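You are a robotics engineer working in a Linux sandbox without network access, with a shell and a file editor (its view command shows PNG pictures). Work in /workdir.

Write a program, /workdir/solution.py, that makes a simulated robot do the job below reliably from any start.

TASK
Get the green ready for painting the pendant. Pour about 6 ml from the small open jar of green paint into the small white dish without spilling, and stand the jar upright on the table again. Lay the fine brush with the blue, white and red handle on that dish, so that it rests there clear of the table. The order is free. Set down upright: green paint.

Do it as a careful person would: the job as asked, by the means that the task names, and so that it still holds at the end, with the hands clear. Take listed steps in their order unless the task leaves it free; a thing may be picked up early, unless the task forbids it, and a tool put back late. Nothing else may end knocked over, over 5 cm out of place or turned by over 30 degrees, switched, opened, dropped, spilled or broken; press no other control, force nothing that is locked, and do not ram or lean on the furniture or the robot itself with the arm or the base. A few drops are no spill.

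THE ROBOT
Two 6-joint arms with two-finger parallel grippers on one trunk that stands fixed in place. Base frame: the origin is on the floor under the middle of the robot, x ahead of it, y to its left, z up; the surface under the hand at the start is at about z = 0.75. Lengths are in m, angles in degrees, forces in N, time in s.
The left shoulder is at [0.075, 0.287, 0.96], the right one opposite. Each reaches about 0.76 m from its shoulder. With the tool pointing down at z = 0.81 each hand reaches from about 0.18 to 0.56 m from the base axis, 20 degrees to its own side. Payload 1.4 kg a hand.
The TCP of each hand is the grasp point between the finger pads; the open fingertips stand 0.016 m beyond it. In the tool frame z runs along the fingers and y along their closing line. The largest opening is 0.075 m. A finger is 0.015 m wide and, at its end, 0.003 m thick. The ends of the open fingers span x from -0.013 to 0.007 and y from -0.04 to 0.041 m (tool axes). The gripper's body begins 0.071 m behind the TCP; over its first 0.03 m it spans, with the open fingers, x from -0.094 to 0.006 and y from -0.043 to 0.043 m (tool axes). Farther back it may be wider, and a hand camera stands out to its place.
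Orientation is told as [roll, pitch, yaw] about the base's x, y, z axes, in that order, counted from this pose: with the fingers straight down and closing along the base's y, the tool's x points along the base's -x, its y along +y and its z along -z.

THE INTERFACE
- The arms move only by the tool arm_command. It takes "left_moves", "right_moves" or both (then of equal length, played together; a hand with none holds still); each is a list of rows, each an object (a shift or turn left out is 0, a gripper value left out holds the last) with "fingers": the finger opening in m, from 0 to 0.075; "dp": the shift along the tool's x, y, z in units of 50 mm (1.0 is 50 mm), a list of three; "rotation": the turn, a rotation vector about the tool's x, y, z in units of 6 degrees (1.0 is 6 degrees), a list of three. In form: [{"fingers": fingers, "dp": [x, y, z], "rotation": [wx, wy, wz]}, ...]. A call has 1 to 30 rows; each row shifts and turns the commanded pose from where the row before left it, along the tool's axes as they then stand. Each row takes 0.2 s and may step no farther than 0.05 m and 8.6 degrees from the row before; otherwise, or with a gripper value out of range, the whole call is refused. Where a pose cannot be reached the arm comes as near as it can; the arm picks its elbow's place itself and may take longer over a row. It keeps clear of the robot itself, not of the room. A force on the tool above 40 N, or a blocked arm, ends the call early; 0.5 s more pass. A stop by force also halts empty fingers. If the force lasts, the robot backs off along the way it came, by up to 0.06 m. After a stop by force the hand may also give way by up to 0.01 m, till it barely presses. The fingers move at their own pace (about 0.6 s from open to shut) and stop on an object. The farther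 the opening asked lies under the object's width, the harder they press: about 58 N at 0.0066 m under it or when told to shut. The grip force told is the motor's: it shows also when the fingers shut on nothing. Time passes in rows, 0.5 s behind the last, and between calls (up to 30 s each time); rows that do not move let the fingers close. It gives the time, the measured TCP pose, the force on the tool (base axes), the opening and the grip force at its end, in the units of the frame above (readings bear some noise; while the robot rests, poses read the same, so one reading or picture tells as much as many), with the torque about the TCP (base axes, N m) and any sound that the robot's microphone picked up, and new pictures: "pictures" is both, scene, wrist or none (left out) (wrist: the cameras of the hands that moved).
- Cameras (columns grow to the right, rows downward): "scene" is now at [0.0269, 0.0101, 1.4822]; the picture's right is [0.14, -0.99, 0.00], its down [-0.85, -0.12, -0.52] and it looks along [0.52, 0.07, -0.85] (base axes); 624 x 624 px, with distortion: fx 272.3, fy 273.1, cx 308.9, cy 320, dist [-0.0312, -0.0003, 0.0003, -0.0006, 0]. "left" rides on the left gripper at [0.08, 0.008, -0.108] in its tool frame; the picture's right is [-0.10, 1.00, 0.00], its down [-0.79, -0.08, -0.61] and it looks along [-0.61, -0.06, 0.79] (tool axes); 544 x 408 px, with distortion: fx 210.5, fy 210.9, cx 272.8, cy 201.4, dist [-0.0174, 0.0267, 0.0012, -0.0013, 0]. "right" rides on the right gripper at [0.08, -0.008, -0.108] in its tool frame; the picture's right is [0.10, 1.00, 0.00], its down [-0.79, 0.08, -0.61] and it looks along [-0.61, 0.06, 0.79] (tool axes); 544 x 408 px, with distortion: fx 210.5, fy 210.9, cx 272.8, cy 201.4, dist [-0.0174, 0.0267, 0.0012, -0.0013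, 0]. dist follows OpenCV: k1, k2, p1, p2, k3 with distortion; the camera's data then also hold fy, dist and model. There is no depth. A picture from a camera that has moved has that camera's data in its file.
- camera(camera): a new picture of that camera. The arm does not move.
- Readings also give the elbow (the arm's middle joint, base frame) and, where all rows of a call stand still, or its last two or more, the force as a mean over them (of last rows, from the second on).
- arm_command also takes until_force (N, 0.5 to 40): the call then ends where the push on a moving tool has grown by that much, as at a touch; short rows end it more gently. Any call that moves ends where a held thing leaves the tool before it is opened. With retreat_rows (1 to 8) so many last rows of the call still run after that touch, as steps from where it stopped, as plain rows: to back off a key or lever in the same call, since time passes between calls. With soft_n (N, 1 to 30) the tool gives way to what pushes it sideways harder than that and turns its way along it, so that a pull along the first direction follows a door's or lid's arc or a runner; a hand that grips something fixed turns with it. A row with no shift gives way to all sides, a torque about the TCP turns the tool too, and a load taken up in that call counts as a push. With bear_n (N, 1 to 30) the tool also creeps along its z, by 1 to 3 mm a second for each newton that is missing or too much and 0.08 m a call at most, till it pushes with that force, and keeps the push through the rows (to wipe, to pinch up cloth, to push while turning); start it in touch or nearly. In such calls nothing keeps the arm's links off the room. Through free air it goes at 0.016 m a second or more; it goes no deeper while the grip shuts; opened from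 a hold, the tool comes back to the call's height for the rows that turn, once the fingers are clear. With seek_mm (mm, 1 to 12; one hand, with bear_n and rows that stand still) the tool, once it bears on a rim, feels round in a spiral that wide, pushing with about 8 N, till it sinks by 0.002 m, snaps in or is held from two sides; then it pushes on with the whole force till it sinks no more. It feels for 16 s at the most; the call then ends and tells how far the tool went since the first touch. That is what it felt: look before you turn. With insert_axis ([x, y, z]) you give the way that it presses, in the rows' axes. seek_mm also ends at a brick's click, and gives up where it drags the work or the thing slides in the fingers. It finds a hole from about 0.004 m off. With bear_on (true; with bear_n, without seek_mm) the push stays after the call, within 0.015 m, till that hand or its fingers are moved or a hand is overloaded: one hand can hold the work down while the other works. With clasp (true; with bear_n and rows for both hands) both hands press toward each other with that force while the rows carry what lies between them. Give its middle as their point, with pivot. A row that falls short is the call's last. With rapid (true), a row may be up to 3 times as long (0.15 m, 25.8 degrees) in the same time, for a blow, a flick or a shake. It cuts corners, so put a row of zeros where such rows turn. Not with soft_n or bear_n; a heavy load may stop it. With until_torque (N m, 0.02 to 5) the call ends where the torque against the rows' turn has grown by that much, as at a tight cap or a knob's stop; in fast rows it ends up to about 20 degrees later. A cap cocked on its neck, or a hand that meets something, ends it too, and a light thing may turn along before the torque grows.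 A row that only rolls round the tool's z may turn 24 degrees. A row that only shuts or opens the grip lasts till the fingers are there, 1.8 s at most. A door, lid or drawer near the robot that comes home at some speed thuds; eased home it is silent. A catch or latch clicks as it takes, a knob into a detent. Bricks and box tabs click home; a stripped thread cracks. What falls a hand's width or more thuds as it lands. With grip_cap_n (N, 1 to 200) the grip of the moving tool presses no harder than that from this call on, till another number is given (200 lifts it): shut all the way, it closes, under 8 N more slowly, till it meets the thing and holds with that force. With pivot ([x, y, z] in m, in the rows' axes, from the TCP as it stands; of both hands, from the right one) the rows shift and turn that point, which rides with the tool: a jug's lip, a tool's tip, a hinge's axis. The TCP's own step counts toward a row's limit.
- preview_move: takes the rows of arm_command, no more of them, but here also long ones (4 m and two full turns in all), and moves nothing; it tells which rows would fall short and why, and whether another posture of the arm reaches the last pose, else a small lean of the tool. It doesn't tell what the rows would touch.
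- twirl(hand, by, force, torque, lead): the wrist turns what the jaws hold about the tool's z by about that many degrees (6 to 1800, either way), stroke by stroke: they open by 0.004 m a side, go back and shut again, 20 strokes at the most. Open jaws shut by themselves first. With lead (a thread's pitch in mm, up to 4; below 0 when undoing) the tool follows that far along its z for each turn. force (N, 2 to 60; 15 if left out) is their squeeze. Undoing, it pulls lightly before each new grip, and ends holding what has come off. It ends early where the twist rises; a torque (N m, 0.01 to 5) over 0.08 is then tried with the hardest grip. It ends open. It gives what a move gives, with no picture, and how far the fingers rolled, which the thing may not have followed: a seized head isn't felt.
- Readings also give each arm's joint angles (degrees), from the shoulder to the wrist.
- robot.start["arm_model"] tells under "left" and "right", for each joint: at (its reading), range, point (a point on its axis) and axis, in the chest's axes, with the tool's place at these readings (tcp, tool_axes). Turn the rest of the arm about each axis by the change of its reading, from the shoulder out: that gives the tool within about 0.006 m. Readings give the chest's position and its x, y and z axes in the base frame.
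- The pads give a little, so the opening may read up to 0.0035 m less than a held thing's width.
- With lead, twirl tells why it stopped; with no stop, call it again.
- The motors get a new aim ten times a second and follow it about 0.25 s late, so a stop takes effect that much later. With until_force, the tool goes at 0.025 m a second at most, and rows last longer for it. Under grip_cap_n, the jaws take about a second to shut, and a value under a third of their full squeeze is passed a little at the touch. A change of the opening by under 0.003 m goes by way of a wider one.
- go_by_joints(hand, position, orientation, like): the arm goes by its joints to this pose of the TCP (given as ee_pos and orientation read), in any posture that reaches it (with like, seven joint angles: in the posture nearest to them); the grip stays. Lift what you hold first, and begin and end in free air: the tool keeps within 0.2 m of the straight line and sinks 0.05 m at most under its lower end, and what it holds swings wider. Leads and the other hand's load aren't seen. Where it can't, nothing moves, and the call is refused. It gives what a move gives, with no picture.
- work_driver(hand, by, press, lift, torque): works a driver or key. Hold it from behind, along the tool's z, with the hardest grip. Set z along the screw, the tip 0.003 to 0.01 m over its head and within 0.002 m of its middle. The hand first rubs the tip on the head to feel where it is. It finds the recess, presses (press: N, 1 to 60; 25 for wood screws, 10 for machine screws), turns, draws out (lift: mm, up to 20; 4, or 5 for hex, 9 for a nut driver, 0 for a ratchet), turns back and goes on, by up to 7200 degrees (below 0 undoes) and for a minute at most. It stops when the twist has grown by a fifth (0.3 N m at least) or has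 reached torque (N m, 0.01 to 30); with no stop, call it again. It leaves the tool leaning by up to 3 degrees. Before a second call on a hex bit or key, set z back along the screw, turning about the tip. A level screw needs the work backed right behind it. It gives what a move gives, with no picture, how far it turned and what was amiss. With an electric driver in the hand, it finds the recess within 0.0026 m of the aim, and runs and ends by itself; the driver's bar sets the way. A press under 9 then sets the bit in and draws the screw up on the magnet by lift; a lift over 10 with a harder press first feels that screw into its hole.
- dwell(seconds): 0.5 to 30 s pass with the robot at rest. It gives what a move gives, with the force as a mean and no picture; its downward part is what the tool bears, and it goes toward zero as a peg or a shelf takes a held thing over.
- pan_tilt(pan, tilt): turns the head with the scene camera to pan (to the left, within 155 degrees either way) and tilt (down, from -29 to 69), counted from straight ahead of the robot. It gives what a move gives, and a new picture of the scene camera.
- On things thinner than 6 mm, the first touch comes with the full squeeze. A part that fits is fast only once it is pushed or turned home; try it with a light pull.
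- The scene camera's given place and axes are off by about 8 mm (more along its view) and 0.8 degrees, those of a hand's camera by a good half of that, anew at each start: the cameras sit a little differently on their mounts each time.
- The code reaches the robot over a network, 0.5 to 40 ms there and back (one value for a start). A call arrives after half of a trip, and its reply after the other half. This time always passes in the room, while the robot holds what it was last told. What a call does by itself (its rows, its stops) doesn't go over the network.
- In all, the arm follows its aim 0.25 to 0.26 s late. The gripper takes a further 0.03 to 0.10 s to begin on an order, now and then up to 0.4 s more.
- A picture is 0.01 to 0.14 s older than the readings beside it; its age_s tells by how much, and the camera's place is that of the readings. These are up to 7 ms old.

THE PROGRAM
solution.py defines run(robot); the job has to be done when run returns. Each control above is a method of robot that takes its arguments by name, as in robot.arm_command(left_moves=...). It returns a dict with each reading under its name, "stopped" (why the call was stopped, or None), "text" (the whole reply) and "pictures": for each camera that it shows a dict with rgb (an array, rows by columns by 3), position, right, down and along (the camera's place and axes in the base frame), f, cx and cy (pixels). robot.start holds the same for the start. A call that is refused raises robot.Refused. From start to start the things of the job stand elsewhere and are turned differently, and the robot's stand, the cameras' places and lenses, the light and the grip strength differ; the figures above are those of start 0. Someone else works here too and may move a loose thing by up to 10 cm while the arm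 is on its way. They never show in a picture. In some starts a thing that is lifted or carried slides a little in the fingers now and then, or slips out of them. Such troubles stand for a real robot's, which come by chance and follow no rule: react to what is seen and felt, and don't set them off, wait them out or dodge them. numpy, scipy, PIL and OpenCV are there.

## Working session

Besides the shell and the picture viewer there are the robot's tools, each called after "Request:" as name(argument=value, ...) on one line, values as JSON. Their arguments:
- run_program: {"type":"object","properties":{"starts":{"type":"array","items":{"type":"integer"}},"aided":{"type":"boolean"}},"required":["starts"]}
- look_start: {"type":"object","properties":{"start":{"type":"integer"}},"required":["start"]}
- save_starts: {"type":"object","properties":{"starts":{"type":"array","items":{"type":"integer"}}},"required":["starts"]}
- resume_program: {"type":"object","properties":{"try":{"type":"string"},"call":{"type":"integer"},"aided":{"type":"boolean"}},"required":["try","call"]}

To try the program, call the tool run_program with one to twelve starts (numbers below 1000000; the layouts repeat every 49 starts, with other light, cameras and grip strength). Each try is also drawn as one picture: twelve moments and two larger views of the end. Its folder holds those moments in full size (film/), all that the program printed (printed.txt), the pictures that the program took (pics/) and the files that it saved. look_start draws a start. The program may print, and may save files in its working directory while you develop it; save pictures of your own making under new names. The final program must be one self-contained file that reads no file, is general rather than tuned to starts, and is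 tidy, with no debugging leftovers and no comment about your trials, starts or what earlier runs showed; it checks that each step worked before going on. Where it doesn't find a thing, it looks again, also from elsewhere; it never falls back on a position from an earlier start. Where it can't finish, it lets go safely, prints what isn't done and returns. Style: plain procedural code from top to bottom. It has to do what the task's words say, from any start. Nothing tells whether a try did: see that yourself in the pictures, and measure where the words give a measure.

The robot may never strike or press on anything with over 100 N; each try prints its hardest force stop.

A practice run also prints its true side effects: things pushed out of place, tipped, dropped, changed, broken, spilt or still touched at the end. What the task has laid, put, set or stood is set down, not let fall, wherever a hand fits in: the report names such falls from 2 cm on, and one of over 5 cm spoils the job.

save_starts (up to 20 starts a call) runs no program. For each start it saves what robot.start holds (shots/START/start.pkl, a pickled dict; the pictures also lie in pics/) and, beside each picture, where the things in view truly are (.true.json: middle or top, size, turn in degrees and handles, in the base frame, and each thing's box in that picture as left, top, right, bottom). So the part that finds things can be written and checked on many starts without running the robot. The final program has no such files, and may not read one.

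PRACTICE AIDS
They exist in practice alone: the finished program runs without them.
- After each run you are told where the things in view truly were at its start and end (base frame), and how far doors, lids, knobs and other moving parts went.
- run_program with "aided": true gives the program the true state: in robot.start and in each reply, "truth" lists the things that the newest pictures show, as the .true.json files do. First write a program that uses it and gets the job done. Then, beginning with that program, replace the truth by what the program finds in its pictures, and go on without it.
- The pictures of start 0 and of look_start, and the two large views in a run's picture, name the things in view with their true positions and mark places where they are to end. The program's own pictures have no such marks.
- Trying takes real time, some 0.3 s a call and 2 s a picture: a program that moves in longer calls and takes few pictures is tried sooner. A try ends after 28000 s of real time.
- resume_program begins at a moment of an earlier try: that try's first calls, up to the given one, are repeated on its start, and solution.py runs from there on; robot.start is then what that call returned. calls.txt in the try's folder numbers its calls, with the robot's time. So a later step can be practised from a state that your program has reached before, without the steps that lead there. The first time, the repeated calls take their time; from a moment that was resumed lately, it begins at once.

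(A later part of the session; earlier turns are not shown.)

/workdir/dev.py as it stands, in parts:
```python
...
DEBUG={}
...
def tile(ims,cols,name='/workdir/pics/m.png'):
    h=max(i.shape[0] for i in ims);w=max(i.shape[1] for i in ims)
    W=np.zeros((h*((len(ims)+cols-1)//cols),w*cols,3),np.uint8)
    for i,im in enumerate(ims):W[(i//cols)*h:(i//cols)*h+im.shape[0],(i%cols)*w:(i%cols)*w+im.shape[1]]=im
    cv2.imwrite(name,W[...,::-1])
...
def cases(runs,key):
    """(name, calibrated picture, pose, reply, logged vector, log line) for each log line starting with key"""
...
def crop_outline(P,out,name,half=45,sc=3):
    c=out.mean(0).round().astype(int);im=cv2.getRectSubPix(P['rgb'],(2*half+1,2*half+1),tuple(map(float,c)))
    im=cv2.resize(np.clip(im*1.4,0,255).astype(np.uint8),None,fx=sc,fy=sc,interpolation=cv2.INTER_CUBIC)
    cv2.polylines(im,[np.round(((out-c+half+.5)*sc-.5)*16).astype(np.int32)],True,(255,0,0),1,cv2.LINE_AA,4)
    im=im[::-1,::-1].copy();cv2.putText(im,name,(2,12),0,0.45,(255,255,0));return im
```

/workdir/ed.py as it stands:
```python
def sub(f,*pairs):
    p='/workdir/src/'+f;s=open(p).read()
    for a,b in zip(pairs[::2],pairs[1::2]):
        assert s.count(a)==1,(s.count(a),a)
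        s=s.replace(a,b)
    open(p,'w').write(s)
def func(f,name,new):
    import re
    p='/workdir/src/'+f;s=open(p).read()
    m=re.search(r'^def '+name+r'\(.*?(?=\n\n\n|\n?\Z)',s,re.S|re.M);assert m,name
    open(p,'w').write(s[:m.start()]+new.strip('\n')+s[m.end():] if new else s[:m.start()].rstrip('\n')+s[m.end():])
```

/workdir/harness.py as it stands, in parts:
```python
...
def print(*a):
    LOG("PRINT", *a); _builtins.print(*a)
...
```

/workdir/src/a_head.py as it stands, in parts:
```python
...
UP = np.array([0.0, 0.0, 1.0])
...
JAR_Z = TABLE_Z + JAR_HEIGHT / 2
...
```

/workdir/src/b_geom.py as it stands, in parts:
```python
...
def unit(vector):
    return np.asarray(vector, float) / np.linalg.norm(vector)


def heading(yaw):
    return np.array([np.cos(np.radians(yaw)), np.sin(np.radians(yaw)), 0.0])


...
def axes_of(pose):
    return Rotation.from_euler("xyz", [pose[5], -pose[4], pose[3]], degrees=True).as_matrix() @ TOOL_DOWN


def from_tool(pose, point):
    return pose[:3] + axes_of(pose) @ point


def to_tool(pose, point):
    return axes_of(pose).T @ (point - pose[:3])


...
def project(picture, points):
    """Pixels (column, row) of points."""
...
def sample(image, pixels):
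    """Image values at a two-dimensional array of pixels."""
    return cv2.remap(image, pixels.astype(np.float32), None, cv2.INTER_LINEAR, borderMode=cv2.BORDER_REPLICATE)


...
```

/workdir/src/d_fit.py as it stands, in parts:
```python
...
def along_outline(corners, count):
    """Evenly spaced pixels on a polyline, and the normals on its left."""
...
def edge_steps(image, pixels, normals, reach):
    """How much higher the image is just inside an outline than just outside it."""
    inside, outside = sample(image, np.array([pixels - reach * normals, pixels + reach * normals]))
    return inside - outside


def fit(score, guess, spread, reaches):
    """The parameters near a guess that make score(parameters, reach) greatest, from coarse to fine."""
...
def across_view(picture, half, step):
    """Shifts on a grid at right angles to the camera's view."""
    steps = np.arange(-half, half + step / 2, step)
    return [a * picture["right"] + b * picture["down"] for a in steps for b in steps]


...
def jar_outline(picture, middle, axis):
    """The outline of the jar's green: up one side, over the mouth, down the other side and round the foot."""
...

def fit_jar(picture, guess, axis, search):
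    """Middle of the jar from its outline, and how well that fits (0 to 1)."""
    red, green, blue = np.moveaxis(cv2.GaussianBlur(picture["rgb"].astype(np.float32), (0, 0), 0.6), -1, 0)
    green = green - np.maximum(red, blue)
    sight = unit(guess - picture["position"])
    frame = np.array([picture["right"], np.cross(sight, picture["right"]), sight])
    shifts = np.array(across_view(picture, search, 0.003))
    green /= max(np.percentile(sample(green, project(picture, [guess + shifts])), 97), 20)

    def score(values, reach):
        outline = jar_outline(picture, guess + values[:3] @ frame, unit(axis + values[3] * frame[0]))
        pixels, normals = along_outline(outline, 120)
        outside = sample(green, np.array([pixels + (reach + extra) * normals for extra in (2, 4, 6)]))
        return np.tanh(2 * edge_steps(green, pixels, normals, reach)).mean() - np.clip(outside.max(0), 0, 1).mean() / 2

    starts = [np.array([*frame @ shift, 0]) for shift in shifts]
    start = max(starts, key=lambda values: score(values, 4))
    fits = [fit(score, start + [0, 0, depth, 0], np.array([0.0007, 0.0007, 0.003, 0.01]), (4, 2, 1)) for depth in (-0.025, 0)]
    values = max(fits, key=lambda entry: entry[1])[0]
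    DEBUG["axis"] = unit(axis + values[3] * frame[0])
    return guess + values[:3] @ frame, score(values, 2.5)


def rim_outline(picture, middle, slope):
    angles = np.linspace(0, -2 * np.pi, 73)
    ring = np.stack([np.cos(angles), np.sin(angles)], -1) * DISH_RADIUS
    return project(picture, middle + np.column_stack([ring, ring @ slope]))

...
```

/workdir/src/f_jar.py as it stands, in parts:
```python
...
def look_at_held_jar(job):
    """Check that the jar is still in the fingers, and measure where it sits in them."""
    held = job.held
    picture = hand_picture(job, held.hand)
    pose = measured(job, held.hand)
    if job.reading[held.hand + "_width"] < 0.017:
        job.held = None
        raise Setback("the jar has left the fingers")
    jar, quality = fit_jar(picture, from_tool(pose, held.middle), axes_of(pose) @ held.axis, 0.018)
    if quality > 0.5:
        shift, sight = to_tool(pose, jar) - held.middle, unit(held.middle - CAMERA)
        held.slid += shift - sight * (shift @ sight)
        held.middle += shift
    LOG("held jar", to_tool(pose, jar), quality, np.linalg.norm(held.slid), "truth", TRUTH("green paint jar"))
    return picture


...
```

```bash
cd /workdir && cat src/g_brush.py src/h_run.py harness.py build.py dev.py t7.py summ.sh ed.py
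```

```text
# ---------------------------------------------------------------- the brush

def laying_pose(job, hand, taken, dish):
    """A pose in reach that has the brush, taken at another pose, level across the dish; or None.

    Tipping the hand about the brush keeps the brush level and lets the arm reach farther.
    """
    twist_taken = wrap(taken[3] - outward(job, hand, taken))
    sense = 1 if twist_taken > 0 else -1
    for twist, tip in [(min(abs(twist_taken), 90), 0)] + [(80, tip) for tip in range(0, 51, 10)]:
        angles = [-taken[4], -sense * tip, outward(job, hand, dish) + sense * twist]
        roll, pitch, yaw = Rotation.from_euler("yxz", angles, degrees=True).as_euler("xyz", degrees=True)
        pose = pose_with(FINGER_TIP, dish, yaw, -pitch, roll)
        if in_reach(job, hand, [moved(pose, 0.04 * UP + 0.02 * heading(yaw)), moved(pose, -0.01 * UP)], 0.02):
            LOG("lay", hand, twist, tip)
            return pose
    return None


def choose_brush_grip(job):
    """Hand, yaw and lean with which the brush can be taken from above and laid on the dish."""
    middle, bristles = job.seen["brush"]
    for lean in (0, 12, 24):
        choices = []
        for hand in SIDE:
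            out = outward(job, hand, middle)
            pose = pose_with(FINGER_TIP, middle, out + wrap(2 * (bristles - out)) / 2, lean)
            if in_reach(job, hand, [moved(pose, 0.07 * UP), moved(pose, -0.015 * UP)], 0.015):
                laying = laying_pose(job, hand, pose, job.seen["dish"])
                if laying is not None:
                    choices.append((abs(laying[5]) + gap(middle, shoulder(job, hand)), hand, pose[3], lean))
        if choices:
            return min(choices)[1:]
    raise Setback("no arm reaches both the brush and the dish")


def look_at_brush(picture, middle, yaw):
    """Middle of the brush, and that yaw along it which is nearest to the given one."""
    found = search_brush(picture, middle, (0.13, 0.13), 0.001, yaw + np.arange(-12, 12.1, 1.0))
    LOG("truth", TRUTH("fine paint brush"))
    if found is None:
        raise Setback("the brush is not where it was expected")
    return found[0], yaw + wrap(2 * (found[1] - yaw)) / 2


def holds_brush(job, hand):
    return 0.0015 < job.reading[hand + "_width"] < 0.009


def take_brush(job, hand, yaw, lean):
    """Come down over the middle of the brush, feel for the table, grip and lift."""
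    middle = job.seen["brush"][0]
    set_fingers(job, hand, 0.06)
    swing_to(job, hand, pose_with(FINGER_TIP, middle + 0.07 * UP, yaw, lean))
    middle, yaw = look_at_brush(hand_picture(job, hand), middle, yaw)
    set_fingers(job, hand, 0.03)
    move(job, hand, [pose_with(FINGER_TIP, middle + 0.025 * UP, yaw, lean)])
    middle, yaw = look_at_brush(hand_picture(job, hand), middle, yaw)
    goal = pose_with(FINGER_TIP, middle + 0.012 * UP, yaw, lean)
    move(job, hand, [moved(goal, (job.command[hand] - measured(job, hand))[:3])])
    lower_to_touch(job, hand)
    pose = measured(job, hand)
    middle, yaw = look_at_brush(hand_picture(job, hand), from_tool(pose, FINGER_CORNER) + BRUSH_RADIUS * UP, yaw)
    LOG("brush in tool", to_tool(pose, middle), yaw - pose[3])
    set_fingers(job, hand, 0.0)
    if not holds_brush(job, hand):
        raise Setback("the fingers did not close on the brush")
    job.held = SimpleNamespace(name="brush", hand=hand, middle=to_tool(pose, middle) * [1, 0, 1], taken=pose)
    move(job, hand, [moved(pose, 0.065 * UP)])


def lay_brush(job):
    """Carry the held brush over the dish, lower it on to the rim and let go."""
    held, hand, dish = job.held, job.held.hand, job.seen["dish"]
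    for _ in range(3):
        pose = laying_pose(job, hand, held.taken, dish)
        if pose is None:
            raise Setback(f"the {hand} arm does not reach the dish")
        swing_to(job, hand, moved(pose, 0.04 * UP + 0.02 * heading(pose[3])), 0.02)
        dish, expected = look_at_dish(hand_picture(job, hand), dish), dish
        if gap(dish, expected) < 0.03:
            break
    move(job, hand, [pose_with(held.middle, dish + 0.02 * UP, *pose[3:])])
    dish = look_at_dish(hand_picture(job, hand), dish)
    LOG("truth", TRUTH("fine paint brush"))
    nudge(job, hand, dish + 0.01 * UP - from_tool(measured(job, hand), held.middle))
    if not holds_brush(job, hand):
        job.held = None
        raise Setback("the brush has left the fingers")
    lower_to_touch(job, hand)
    LOG("brush over rim", from_tool(measured(job, hand), held.middle) - dish)
    set_fingers(job, hand, 0.012)
    set_fingers(job, hand, 0.025)
    job.held = None
    move(job, hand, [backed(job.command[hand], 0.06)], 0.006)
    set_fingers(job, hand, 0.07)
    picture = hand_picture(job, hand)
    dish = look_at_dish(picture, dish)
    middle, yaw = look_at_brush(picture, dish + BRUSH_RADIUS * UP, yaw_of(axes_of(pose)[:, 1]) + 90)
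    LOG("LAID", middle - dish)


def do_brush(job):
    survey(job, "brush", "dish")
    take_brush(job, *choose_brush_grip(job))
    lay_brush(job)


# ---------------------------------------------------------------- the job

def let_go(job):
    """Set down whatever is held, open the hands and take them clear."""
    if job.held and job.held.name == "jar":
        stand_jar(job, (job.held.hand,))
    elif job.held:
        swing_to(job, job.held.hand, moved(job.held.taken, 0.06 * UP), 0.02)
        move(job, job.held.hand, [moved(job.held.taken, 0.01 * UP)])
        lower_to_touch(job, job.held.hand)
        job.held = None
    for hand in SIDE:
        set_fingers(job, hand, min(job.reading[hand + "_width"] + 0.025, 0.07))
        park(job, hand)


def carry_out(job, step):
    """Try a step till it has worked; tell whether it has."""
    for attempt in range(TRIES):
        try:
            if attempt:
                let_go(job)
            step(job)
            return True
        except (Setback, job.robot.Refused) as trouble:
            print("Setback:", trouble)
    return False


def run(robot):
    job = SimpleNamespace(robot=robot, reading=robot.start, command={}, camera_shift={}, held=None, poured=False,
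                          seen={}, grid=level_grid(WORK_MIDDLE, WORK_HALF, 0.003), room=None)
    for hand in SIDE:
        job.command[hand], job.camera_shift[hand] = measured(job, hand), np.zeros(3)
    for hand in SIDE:
        park(job, hand)
        calibrate_camera(job, hand)
    for name, step in (("pouring the paint", do_paint), ("laying the brush on the dish", do_brush)):
        if not carry_out(job, step):
            print("Not done:", name)
    carry_out(job, let_go)


# ======== development harness ========
import pickle as _pickle, builtins as _builtins, time as _time
DEBUG = {}
_S = {"n": 0, "truth": {}, "t0": _time.time()}
def _fmt(v):
    if isinstance(v, (float, np.floating)): return "%.4g" % v
    if isinstance(v, (np.ndarray, list, tuple)): return "[" + " ".join(_fmt(round(float(x), 4)) if isinstance(x, (float, int, np.number)) else _fmt(x) for x in v) + "]"
    return str(v)
def LOG(*a):
    with open("log.txt", "a") as f: f.write(" ".join(_fmt(x) for x in a) + "\n")
def print(*a):
    LOG("PRINT", *a); _builtins.print(*a)
def TRUTH(name):
    t = _S["truth"].get(name)
    return t and [t["centre"], t.get("yaw"), t.get("tilt")]
class _Wrap:
    def __init__(s, robot): s.r = robot; s.start = robot.start; s.Refused = robot.Refused; s.last = robot.start
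    def __getattr__(s, name):
        def call(**kw):
            r = getattr(s.r, name)(**kw); _S["n"] += 1
            for t in r.get("truth") or []: _S["truth"][t["name"]] = t
            if "left_ee_pos" in r: s.last = r
            if name == "arm_command":
                h = "left" if "left_moves" in kw else "right"
                ex = [l for l in r["text"].split("\n") if not l.startswith(("left_", "right_", "chest", "head", "clock", "stops so")) and "joints allow" not in l]
                LOG("   #%d t=%.1f" % (_S["n"], r["clock"]), h[0] + ("P" if r.get("pictures") else ""), len(kw[h + "_moves"]), r[h + "_ee_pos"], r[h + "_orientation"], "F", r[h + "_ft_force"], "w", r[h + "_width"], r[h + "_grasp_force"], *(["!!"] + ex if ex else []))
            if name == "preview_move": LOG("      pv", list(kw)[0][0], r["text"][:150])
            if r.get("pictures"):
                keep = {k: v for k, v in s.last.items() if k not in ("pictures", "arm_model")}
                keep.update(pictures=r["pictures"], truth=r.get("truth"))
                _pickle.dump(keep, open("c%03d_%s.pkl" % (_S["n"], list(r["pictures"])[0]), "wb"))
                if name != "arm_command": LOG("   #%d picture" % _S["n"], list(r["pictures"])[0])
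            return r
        return call
_run = run
def run(robot):
    w = _Wrap(robot)
    try: _run(w)
    except Exception:
        import traceback; print(traceback.format_exc()[-900:])
    LOG("END calls", _S["n"], "clock", w.last["clock"], "real", _time.time() - _S["t0"])
"""build.py [dev|final] [extra.py]: concatenates src/ into solution.py"""
import sys,glob,re
s=''.join(open(f).read() for f in sorted(glob.glob('/workdir/src/[a-y]_*.py')))
if sys.argv[1]=='dev':
    for f in sys.argv[2:]: s+='\n'+open(f).read()
    s+=open('/workdir/harness.py').read()
else:
    s=''.join(l for l in s.splitlines(True) if not re.match(r'\s*(LOG\(|DEBUG\[)',l))
    assert 'LOG' not in s and 'DEBUG' not in s and 'TRUTH' not in s
compile(s,'solution.py','exec')
open('/workdir/solution.py','w').write(s);print(len(s.splitlines()),'lines')
import json,pickle,sys,time,glob
DEBUG={}
def LOG(*a):pass
def TRUTH(n):pass
for _f in sorted(glob.glob('/workdir/src/[a-y]_*.py')): exec(compile(open(_f).read(),_f,'exec'))
np.set_printoptions(precision=1,suppress=True,linewidth=170)
def L(f): return pickle.load(open(glob.glob(f)[0],'rb'))
def rpose(r,h):
    return np.array(r[h+'_ee_pos']),Rotation.from_euler('xyz',r[h+'_orientation'],degrees=True).as_matrix()@TOOL_DOWN
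def intool(r,h):
    p,R=rpose(r,h);P=dict(r['pictures'][h]);P['position']=R.T@(P['position']-p)
    for k in ['right','down','along']:P[k]=R.T@P[k]
    return P
def rays(P,uv):
    x=cv2.undistortPoints(np.array(uv,float).reshape(-1,1,2),np.array([[P['f'],0,P['cx']],[0,P['fy'],P['cy']],[0,0,1]]),P['dist'])[:,0]
    return np.c_[x,np.ones(len(x))]@np.array([P['right'],P['down'],P['along']])
def tile(ims,cols,name='/workdir/pics/m.png'):
    h=max(i.shape[0] for i in ims);w=max(i.shape[1] for i in ims)
    W=np.zeros((h*((len(ims)+cols-1)//cols),w*cols,3),np.uint8)
    for i,im in enumerate(ims):W[(i//cols)*h:(i//cols)*h+im.shape[0],(i%cols)*w:(i%cols)*w+im.shape[1]]=im
    cv2.imwrite(name,W[...,::-1])
import re
def cases(runs,key):
    """(name, calibrated picture, pose, reply, logged vector, log line) for each log line starting with key"""
    for d in sorted(glob.glob('/workdir/runs/'+runs)):
        sh={};n=None
        for l in open(d+'/log.txt'):
            m=re.match(r'camera (\w+) \[(.*?)\]',l)
            if m: sh[m[1]]=np.array(m[2].split(),float)
            m=re.match(r'\s+#(\d+) t=\S+ ([lr])P',l)
            if m: n=int(m[1]);h={'l':'left','r':'right'}[m[2]]
            if l.startswith(key):
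                r=L(f'{d}/c{n:03d}_{h}.pkl');P=dict(r['pictures'][h]);o=r[h+'_orientation'];pose=np.array([*r[h+'_ee_pos'],o[2],-o[1],o[0]])
                P['position']=P['position']+axes_of(pose)@sh[h];r['hand']=h
                m=re.search(r'\[([-\d.e ]+)\]',l)
                yield d.split('/')[-1].replace('_start','_')+'#%d'%n,P,pose,r,m and np.array(m[1].split(),float),l
def truth(r,n): return [t for t in r['truth'] if t['name']==n][0]
def crop_outline(P,out,name,half=45,sc=3):
    c=out.mean(0).round().astype(int);im=cv2.getRectSubPix(P['rgb'],(2*half+1,2*half+1),tuple(map(float,c)))
    im=cv2.resize(np.clip(im*1.4,0,255).astype(np.uint8),None,fx=sc,fy=sc,interpolation=cv2.INTER_CUBIC)
    cv2.polylines(im,[np.round(((out-c+half+.5)*sc-.5)*16).astype(np.int32)],True,(255,0,0),1,cv2.LINE_AA,4)
    im=im[::-1,::-1].copy();cv2.putText(im,name,(2,12),0,0.45,(255,255,0));return im
exec(open('dev.py').read())
ims=[];cnt={};mean=[];rows=[]
for name,P,pose,r,v,l in cases(sys.argv[1],'fit_jar'):
    k=name.split('#')[0];cnt[k]=cnt.get(k,0)+1
    T=truth(r,'green paint jar')
    if T['tilt']>3 or (k=='021_8' and cnt[k]>3):continue
    t0=time.process_time();m,q=fit_jar(P,v,UP,0.018);t1=time.process_time()-t0
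    s=unit(m-P['position']);d=np.linalg.norm(m-P['position'])
    rows.append((k,d,(m-T['centre'])@s,q))
    if cnt[k]<=3: ims.append(crop_outline(P,jar_outline(P,m,DEBUG['axis']),name+' %.2f'%q,42))
    if d<0.15:
        a=DEBUG['axis'];sd=unit(np.cross(s,a));u,w=np.meshgrid(np.arange(-127,128)*0.0002,np.arange(127,-128,-1)*0.0002)
        mean.append(sample(P['rgb'].astype(np.float32),project(P,m+u[...,None]*sd+w[...,None]*a)))
for k in cnt: print(k,' | '.join('%d %+.0f %.2f'%(d*1000,e*1000,q) for kk,d,e,q in rows if kk==k))
A=np.array([r[1:] for r in rows]);print(np.polyfit(A[:,0],A[:,1],1)*1000,t1)
M=np.mean(mean,0);g=np.clip((M[...,1]-np.maximum(M[...,0],M[...,2]))*4+30,0,255)
tile(ims[:16]+[(M*1.5).clip(0,255).astype(np.uint8),np.dstack([g]*3).astype(np.uint8)],6)
for d in runs/$1_start*; do echo "== $d"; grep -h "^grip\|^GRIP\|^POUR\|^AREA\|^LAID\|^PRINT\|!!\|^END" $d/log.txt | sed 's/ \[[^]]*\] \[[^]]*\] F .*!!/ !!/' | cut -c1-${2:-150}; done
def sub(f,*pairs):
    p='/workdir/src/'+f;s=open(p).read()
    for a,b in zip(pairs[::2],pairs[1::2]):
        assert s.count(a)==1,(s.count(a),a)
        s=s.replace(a,b)
    open(p,'w').write(s)
def func(f,name,new):
    import re
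    p='/workdir/src/'+f;s=open(p).read()
    m=re.search(r'^def '+name+r'\(.*?(?=\n\n\n|\n?\Z)',s,re.S|re.M);assert m,name
    open(p,'w').write(s[:m.start()]+new.strip('\n')+s[m.end():] if new else s[:m.start()].rstrip('\n')+s[m.end():])
```

```bash
cd /workdir && time python t7.py '021_start*' && ls runs | tail -30 && nproc
```

```text
021_1 254 +18 0.71 | 171 +23 0.61 | 142 +22 0.58 | 146 +27 0.53 | 194 +23 0.58 | 222 -3 0.85 | 162 -5 0.81 | 121 -3 0.74 | 122 -3 0.75 | 168 -7 0.59
021_2 238 -5 0.90 | 167 -2 0.86 | 130 +0 0.82 | 132 +0 0.83 | 133 +1 0.82 | 134 +1 0.83 | 180 -3 0.80
021_3 222 -10 0.74 | 147 -4 0.77 | 126 +1 0.69 | 122 +1 0.71 | 119 +2 0.69 | 168 -5 0.79
021_4 249 +17 0.81 | 147 -11 0.63 | 120 -0 0.81 | 121 -1 0.81 | 122 -3 0.82 | 124 -2 0.81 | 181 +6 0.80
021_5 219 -10 0.79 | 159 -6 0.79 | 132 +2 0.73 | 127 +1 0.71 | 170 -6 0.83
021_8 225 -14 0.87 | 171 -9 0.86 | 144 +3 0.80
[13.2 -1.1] 0.22909129399999983
004_start11
005_start11
006_start11
007_start11
008_start11
009_start11
011_start109
011_start158
011_start207
011_start256
011_start305
011_start60
012_start8
013_start8
014_start0
015_start0
015_start1
015_start2
015_start8
016_start2
017_start2
018_start2
019_start3
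020_start3
021_start1
021_start2
021_start3
021_start4
021_start5
021_start8
2
real	0m9.676s
user	0m9.536s
sys	0m0.192s
```

View /workdir/pics/m.png

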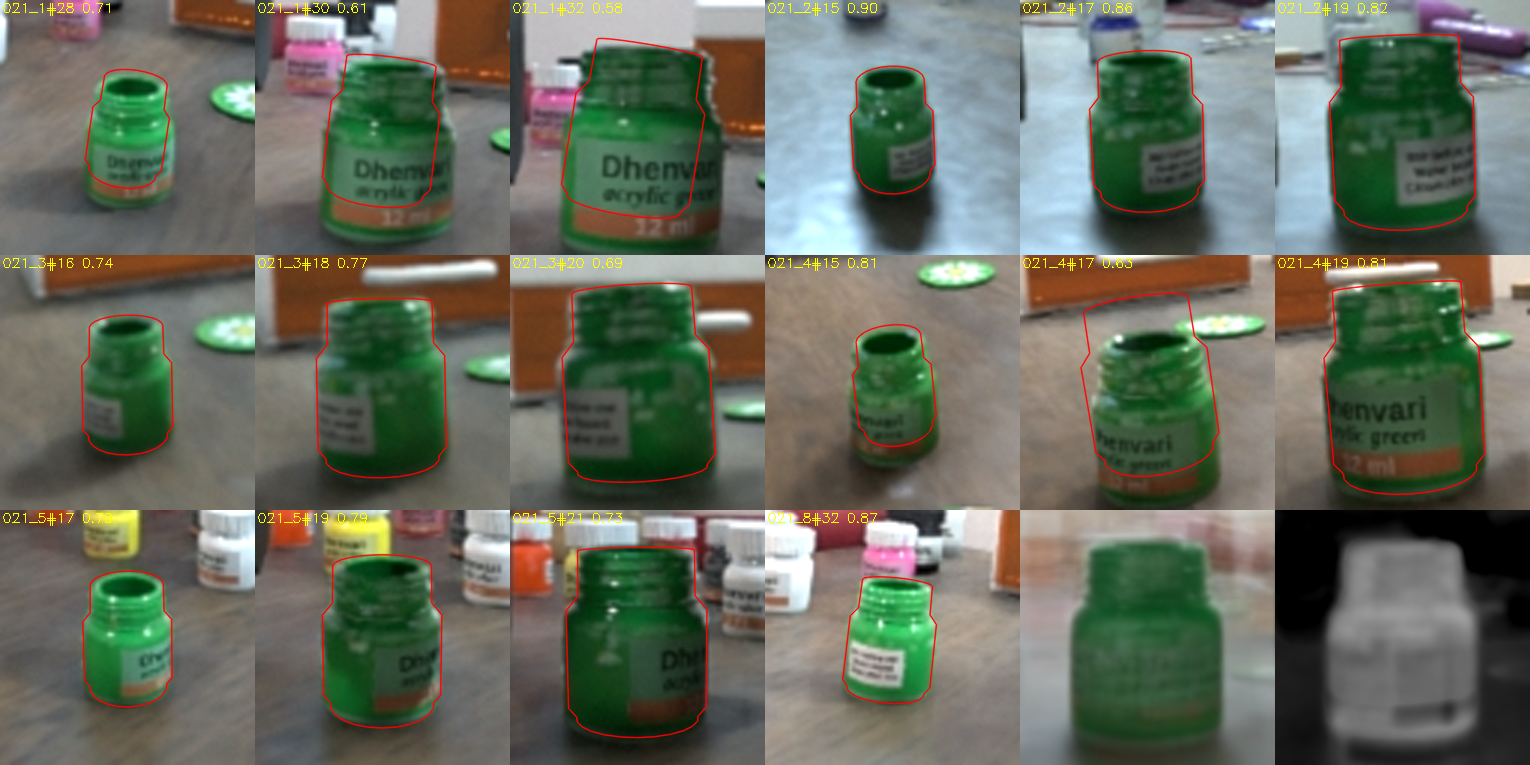

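```bash
cd /workdir && cat > e1.py <<'EOF'
from ed import *
func('d_fit.py','fit_jar','''
def fit_jar(picture, guess, axis, search):
    """Middle of the jar from its outline, and how well that fits (0 to 1)."""
    red, green, blue = np.moveaxis(cv2.GaussianBlur(picture["rgb"].astype(np.float32), (0, 0), 0.6), -1, 0)
    distance = np.linalg.norm(guess - picture["position"])
    label_stripe = round(0.008 * picture["f"] / distance) | 1
    green = cv2.morphologyEx(np.maximum(green - np.maximum(red, blue), 0), cv2.MORPH_CLOSE, np.ones((label_stripe, 1)))
    sight = (guess - picture["position"]) / distance
    frame = np.array([picture["right"], np.cross(sight, picture["right"]), sight])
    shifts = np.array(across_view(picture, search, 0.003))
    green /= max(np.percentile(sample(green, project(picture, [guess + shifts])), 97), 20)

    def score(values, reach):
        outline = jar_outline(picture, guess + values[:3] @ frame, unit(axis + values[3] * frame[0]))
        pixels, normals = along_outline(outline, 120)
        edge = np.tanh(2 * edge_steps(green, pixels, normals, reach)).mean()
        outside = sample(green, np.array([pixels + (reach + extra) * normals for extra in (2, 4, 6)]))
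        return edge - np.minimum(outside.max(0), 1).mean() / 2 - 5 * values[3] ** 2

    starts = [np.array([*frame @ shift, 0]) for shift in shifts]
    start = max(starts, key=lambda values: score(values, 4))
    spread = np.array([0.0007, 0.0007, 0.003, 0.01])
    fits = [fit(score, start + [0, 0, depth, 0], spread, (4, 2, 1)) for depth in (-0.025, 0)]
    values = max(fits, key=lambda entry: entry[1])[0]
    DEBUG["axis"] = unit(axis + values[3] * frame[0])
    return guess + values[:3] @ frame, score(values, 2.5)
''')
EOF
python e1.py && python t7.py '021_start*'
```

```text
021_1 225 -12 0.72 | 145 -4 0.74 | 170 +51 0.44 | 172 +54 0.42 | 165 -6 0.65 | 221 -4 0.76 | 165 -2 0.73 | 124 -1 0.68 | 125 +0 0.69 | 169 -6 0.61
021_2 243 +0 0.80 | 169 +0 0.79 | 132 +3 0.75 | 135 +3 0.75 | 135 +3 0.75 | 136 +3 0.76 | 181 -2 0.73
021_3 223 -10 0.73 | 150 -2 0.71 | 128 +3 0.63 | 124 +3 0.66 | 120 +3 0.64 | 171 -2 0.75
021_4 225 -7 0.72 | 155 -4 0.72 | 121 +1 0.80 | 123 +1 0.79 | 125 +1 0.79 | 127 +1 0.80 | 171 -5 0.78
021_5 220 -10 0.80 | 160 -4 0.79 | 134 +4 0.67 | 128 +2 0.65 | 171 -5 0.81
021_8 227 -12 0.83 | 174 -6 0.76 | 146 +5 0.70
[-71.6  12.6] 0.20816508000000056
```

View /workdir/pics/m.png

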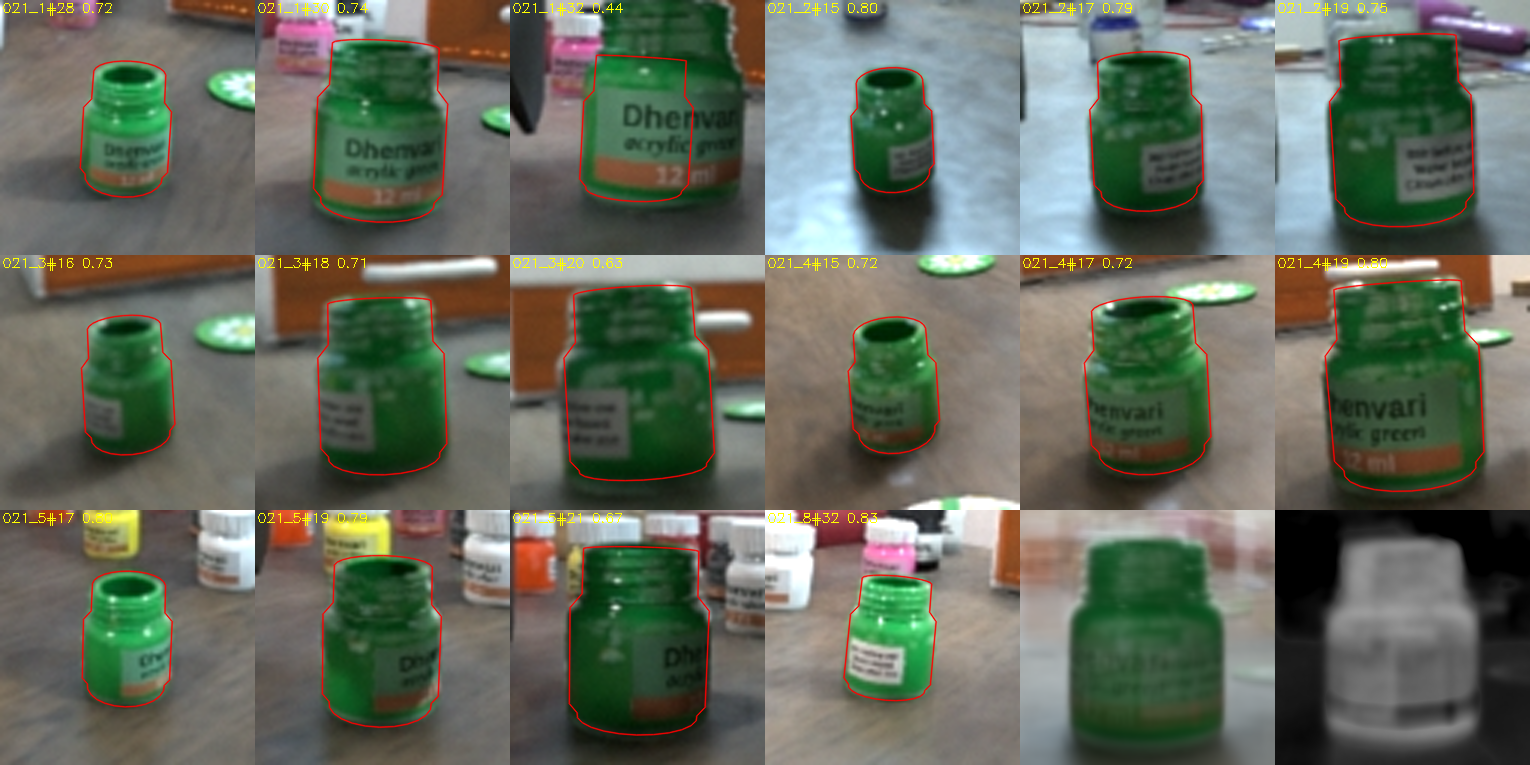

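```bash
cd /workdir && cat > e1.py <<'EOF'
from ed import *
sub('d_fit.py','''    starts = [np.array([*frame @ shift, 0]) for shift in shifts]
    start = max(starts, key=lambda values: score(values, 4))
    spread = np.array([0.0007, 0.0007, 0.003, 0.01])
    fits = [fit(score, start + [0, 0, depth, 0], spread, (4, 2, 1)) for depth in (-0.025, 0)]
''','''    fits = []
    for depth in distance * np.array([-0.16, 0, 0.16]):
        starts = [np.array([*frame @ (shift + depth * sight), 0]) for shift in shifts]
        start = max(starts, key=lambda values: score(values, 4))
        fits.append(fit(score, start, np.array([0.0007, 0.0007, 0.003, 0.01]), (4, 2, 1)))
''','np.minimum(outside.max(0), 1).mean() / 2','np.minimum(2 * outside.min(0), 1).mean()',
'for extra in (2, 4, 6)','for extra in (2, 4)')
EOF
python e1.py && python t7.py '021_start*' && python t7.py '01[5-9]_start*'
cat > t8.py <<'EOF'
exec(open('dev.py').read())
ims=[];rows=[];rng=np.random.default_rng(0);last=None
for name,P,pose,r,v,l in cases(sys.argv[1],'held jar'):
    k=name.split('#')[0]
    d='/workdir/runs/'+k.replace('_','_start');n=int(name.split('#')[1]);lean=None
    for ll in open(d+'/log.txt'):
        if ll.startswith('GRIP'): lean=float(ll.split()[-1])
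        if ll.strip().startswith('#%d '%n):break
    ax=axes_of(pose)@axes_of([0,0,0,0,lean,0]).T@UP
    m,q=fit_jar(P,from_tool(pose,v+rng.normal(size=3)*0.004),ax,0.018)
    rows.append((k,to_tool(pose,m)*1000,q))
    ims.append(crop_outline(P,jar_outline(P,m,DEBUG['axis']),name+' %.2f'%q,55,2))
for k in dict.fromkeys(r[0] for r in rows): print(k,' | '.join('%.0f %.0f %.0f q%.2f'%(*m,q) for kk,m,q in rows if kk==k))
tile(ims[::max(1,len(ims)//21)][:21],7)
EOF
python t8.py '021_start*'
```

```text
021_1 225 -12 0.72 | 144 -4 0.73 | 122 +2 0.68 | 120 +1 0.68 | 165 -6 0.64 | 221 -4 0.75 | 165 -2 0.70 | 124 -0 0.64 | 125 +0 0.65 | 169 -6 0.55
021_2 243 +0 0.78 | 169 +0 0.76 | 132 +3 0.68 | 135 +3 0.69 | 135 +4 0.68 | 136 +3 0.68 | 181 -2 0.65
021_3 223 -9 0.71 | 149 -2 0.69 | 127 +3 0.52 | 124 +3 0.53 | 120 +3 0.52 | 171 -2 0.69
021_4 225 -7 0.72 | 154 -4 0.71 | 121 +1 0.79 | 123 +1 0.78 | 125 +1 0.78 | 127 +1 0.79 | 171 -5 0.78
021_5 220 -9 0.80 | 160 -4 0.77 | 134 +4 0.64 | 129 +2 0.64 | 171 -5 0.81
021_8 227 -12 0.82 | 174 -6 0.76 | 146 +5 0.68
[-91.6  13. ] 0.37687561399999936
015_0 254 +0 0.80 | 174 +2 0.75 | 140 +3 0.68 | 141 +3 0.66 | 143 +3 0.66 | 146 +3 0.65 | 197 +2 0.75
015_1 225 -14 0.59 | 174 -4 0.69 | 149 +1 0.60 | 145 -0 0.67
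015_2 248 +2 0.78 | 171 +0 0.76 | 133 +3 0.72 | 138 +4 0.68 | 141 +4 0.65 | 142 +4 0.64
[-50.9   9.5] 0.42897378500000016
021_1 22 -1 -21 q0.69 | 25 1 -21 q0.67 | 25 1 -21 q0.66 | 24 1 -21 q0.71 | 5 -0 -5 q0.66 | 5 -0 -5 q0.58 | 21 -2 -21 q0.35 | 6 -0 -6 q0.50 | 4 -0 -4 q0.51 | 4 -0 -3 q0.57 | 5 0 -6 q0.63 | 6 0 -6 q0.56 | 4 -0 -4 q0.51 | 6 -1 -5 q0.52 | 6 -1 -4 q0.57 | 6 -1 -5 q0.56
021_2 4 -1 -6 q0.63 | 5 -0 -6 q0.65 | 4 -0 -6 q0.53 | 3 -0 -4 q0.52 | 4 -0 -6 q0.56 | 4 0 -7 q0.55 | 5 -0 -6 q0.37 | 5 -0 -7 q0.57 | 5 -0 -6 q0.56
021_3 8 -0 -2 q0.42 | 10 -0 -4 q0.58 | 10 0 -4 q0.54 | 8 -1 -2 q0.53 | 8 0 -2 q0.51 | 8 1 -3 q0.64 | 10 1 -5 q0.68 | 10 -0 -4 q0.55 | 10 -0 -4 q0.59 | 9 -0 -3 q0.51
021_4 -2 -0 -0 q0.66 | -1 -0 -1 q0.72 | -1 0 -2 q0.69 | -2 0 -0 q0.64 | 0 1 -3 q0.72 | -1 0 -2 q0.67 | -0 0 -2 q0.70 | -1 -0 -2 q0.70 | -1 -0 -2 q0.68
021_5 7 0 -4 q0.55 | 8 0 -5 q0.57 | 8 1 -4 q0.44 | 6 1 -3 q0.57 | 8 1 -5 q0.59 | 7 0 -3 q0.60 | 6 1 -3 q0.75 | 6 1 -3 q0.72 | 9 0 -6 q0.61 | 9 1 -5 q0.64 | 9 1 -6 q0.59 | 8 1 -4 q0.59
```

View /workdir/pics/m.png

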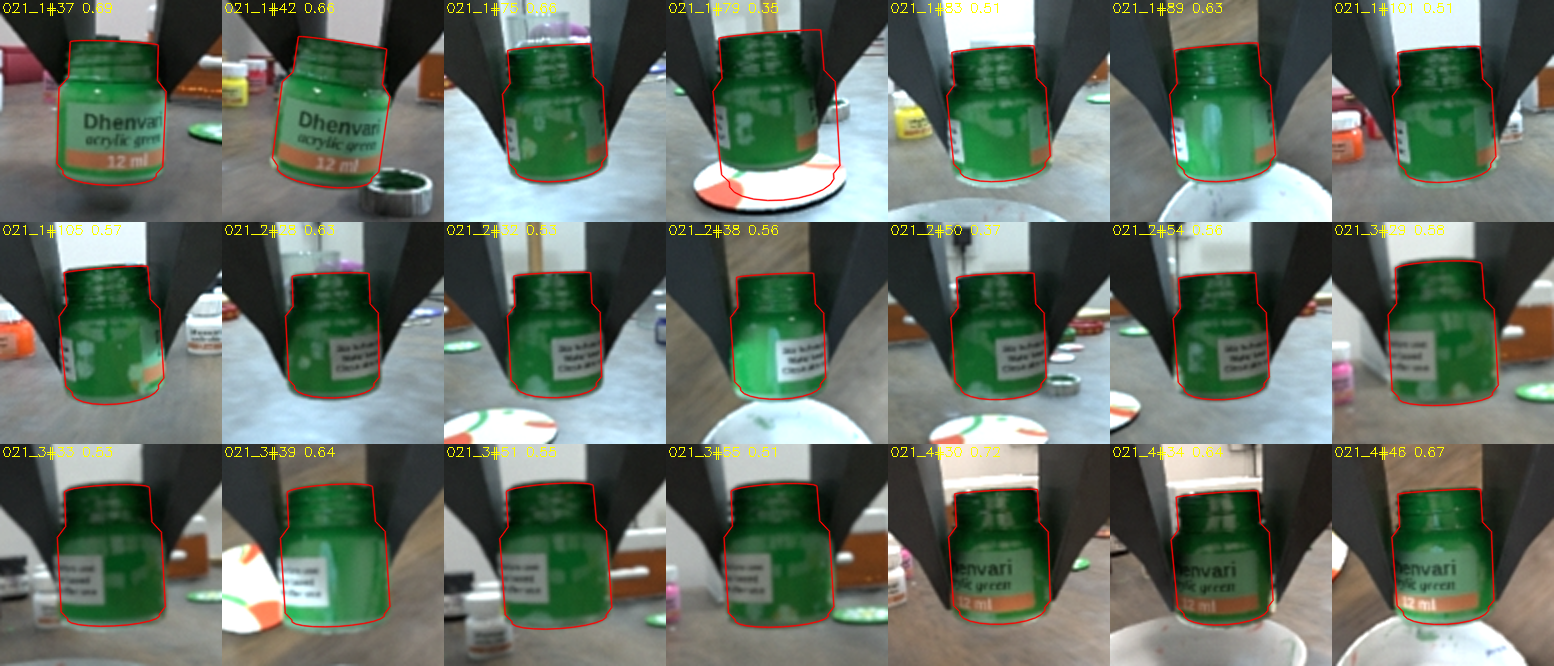

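```bash
cd /workdir && cat > e1.py <<'EOF'
from ed import *
func('d_fit.py','fit_jar','''
def jar_colour(picture, distance):
    """How green each pixel is; the orange stripe on the jar's label counts as the green above and below it."""
    red, green, blue = np.moveaxis(cv2.GaussianBlur(picture["rgb"].astype(np.float32), (0, 0), 0.6), -1, 0)
    colour = np.maximum(green - np.maximum(red, blue), 0)
    stripe = np.ones((round(0.008 * picture["f"] / distance) | 1, 1))
    return np.where(blue < 0.7 * red, cv2.morphologyEx(colour, cv2.MORPH_CLOSE, stripe), colour)


def fit_jar(picture, guess, axis, search):
    """Middle of the jar from its outline, and how well that fits (0 to 1)."""
    sight = guess - picture["position"]
    frame = np.array([picture["right"], np.cross(unit(sight), picture["right"]), unit(sight)])
    shifts = np.array(across_view(picture, search, 0.003))
    green = jar_colour(picture, np.linalg.norm(sight))
    green /= max(np.percentile(sample(green, project(picture, [guess + shifts])), 97), 20)

    def score(values, reach):
        outline = jar_outline(picture, guess + values[:3] @ frame, unit(axis + values[3] * frame[0]))
        pixels, normals = along_outline(outline, 120)
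        edge = np.tanh(2 * edge_steps(green, pixels, normals, reach)).mean()
        outside = sample(green, np.array([pixels + (reach + extra) * normals for extra in (2, 4)]))
        return edge - np.clip(2 * outside.min(0) - 0.2, 0, 1).mean() - 5 * values[3] ** 2

    fits = []
    for depth in (-0.16, 0, 0.16):
        starts = [np.array([*frame @ (shift + depth * sight), 0]) for shift in shifts]
        start = max(starts, key=lambda values: score(values, 4))
        fits.append(fit(score, start, np.array([0.0007, 0.0007, 0.003, 0.01]), (4, 2, 1)))
    values = max(fits, key=lambda entry: entry[1])[0]
    DEBUG["axis"] = unit(axis + values[3] * frame[0])
    return guess + values[:3] @ frame, score(values, 2.5)
''')
EOF
python e1.py && python t7.py '0[12][5-9,1]_start*'; python t8.py '021_start*'
cat > t9.py <<'EOF'
exec(open('dev.py').read())
rng=np.random.default_rng(0);Q=[];ims=[]
for name,P,pose,r,v,l in cases(sys.argv[1],'fit_jar'):
    if np.linalg.norm(v-P['position'])<0.16: continue
    for i in range(3):
        g=v+heading(rng.uniform(0,360))*rng.uniform(0.06,0.13)
        m,q=fit_jar(P,g,UP,0.036)
        if np.linalg.norm(m-v)>0.03: Q.append((q,m[2]-JAR_Z,name,crop_outline(P,jar_outline(P,m,DEBUG['axis']),name+' %.2f'%q,55,2)))
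Q.sort(key=lambda e:-e[0]);print(len(Q),[(round(q,2),round(z,3)) for q,z,_,_ in Q[:14]])
tile([e[3] for e in Q[:14]],7)
EOF
python t9.py '021_start[1-5]'
```

```text
015_0 258 +4 0.82 | 174 +1 0.78 | 140 +3 0.72 | 141 +4 0.73 | 144 +4 0.72 | 147 +4 0.70 | 199 +5 0.77
015_1 224 -14 0.61 | 174 -4 0.70 | 149 +1 0.71 | 146 +0 0.71
015_2 248 +3 0.80 | 171 +1 0.79 | 133 +3 0.77 | 138 +4 0.75 | 141 +5 0.72 | 142 +4 0.70
021_1 225 -12 0.70 | 146 -2 0.74 | 122 +2 0.71 | 120 +1 0.70 | 166 -4 0.62 | 222 -3 0.76 | 166 -2 0.72 | 124 -0 0.68 | 125 +0 0.68 | 170 -5 0.59
021_2 244 +1 0.79 | 169 +1 0.79 | 132 +3 0.75 | 135 +4 0.75 | 135 +4 0.75 | 137 +4 0.75 | 181 -2 0.77
021_3 224 -9 0.74 | 151 -0 0.73 | 127 +3 0.65 | 124 +3 0.65 | 120 +3 0.65 | 172 -1 0.74
021_4 225 -7 0.71 | 154 -4 0.72 | 122 +1 0.80 | 123 +1 0.79 | 126 +1 0.79 | 127 +1 0.78 | 171 -5 0.77
021_5 220 -10 0.77 | 160 -4 0.75 | 135 +5 0.71 | 130 +3 0.66 | 171 -5 0.78
021_8 228 -12 0.82 | 175 -6 0.76 | 146 +5 0.71
[-67.8  10.7] 0.44034652899999926
021_1 21 -1 -20 q0.72 | 25 1 -21 q0.67 | 25 1 -20 q0.67 | 24 1 -21 q0.71 | 5 -0 -4 q0.68 | 5 -0 -5 q0.60 | 4 0 -4 q0.55 | 4 0 -3 q0.51 | 3 -0 -3 q0.55 | 4 -0 -3 q0.60 | 5 0 -5 q0.67 | 6 0 -5 q0.60 | 4 -0 -3 q0.55 | 4 -0 -3 q0.57 | 6 -1 -4 q0.61 | 6 -1 -5 q0.60
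021_2 4 -1 -6 q0.69 | 5 -0 -6 q0.71 | 5 -0 -6 q0.65 | 3 -0 -5 q0.64 | 4 -0 -6 q0.60 | 4 0 -6 q0.60 | 5 -0 -6 q0.60 | 5 -0 -6 q0.69 | 5 -0 -5 q0.66
021_3 8 -0 -1 q0.55 | 9 -0 -3 q0.65 | 10 0 -4 q0.62 | 7 -0 -1 q0.64 | 8 0 -1 q0.63 | 7 1 -2 q0.70 | 10 1 -5 q0.73 | 10 -0 -4 q0.63 | 10 -0 -3 q0.66 | 9 -0 -3 q0.60
021_4 -2 -0 -1 q0.67 | -1 -0 -1 q0.73 | -1 0 -2 q0.73 | -2 0 0 q0.68 | 0 1 -3 q0.75 | -1 0 -3 q0.72 | -0 0 -2 q0.75 | -1 -0 -2 q0.72 | -1 -0 -2 q0.70
021_5 7 1 -4 q0.56 | 8 0 -5 q0.60 | 7 1 -4 q0.68 | 6 1 -3 q0.63 | 8 0 -5 q0.61 | 6 1 -3 q0.59 | 6 1 -3 q0.78 | 5 1 -3 q0.76 | 9 0 -6 q0.60 | 9 1 -6 q0.64 | 9 1 -5 q0.59 | 8 1 -4 q0.60
37 [(np.float64(0.88), np.float64(0.002)), (np.float64(0.88), np.float64(0.002)), (np.float64(0.77), np.float64(0.006)), (np.float64(0.71), np.float64(-0.36)), (np.float64(0.54), np.float64(-0.025)), (np.float64(0.42), np.float64(-0.167)), (np.float64(0.38), np.float64(0.038)), (np.float64(0.32), np.float64(0.019)), (np.float64(0.3), np.float64(0.004)), (np.float64(0.29), np.float64(0.004)), (np.float64(0.29), np.float64(0.008)), (np.float64(0.28), np.float64(0.014)), (np.float64(0.27), np.float64(-0.04)), (np.float64(0.27), np.float64(-0.593))]
```

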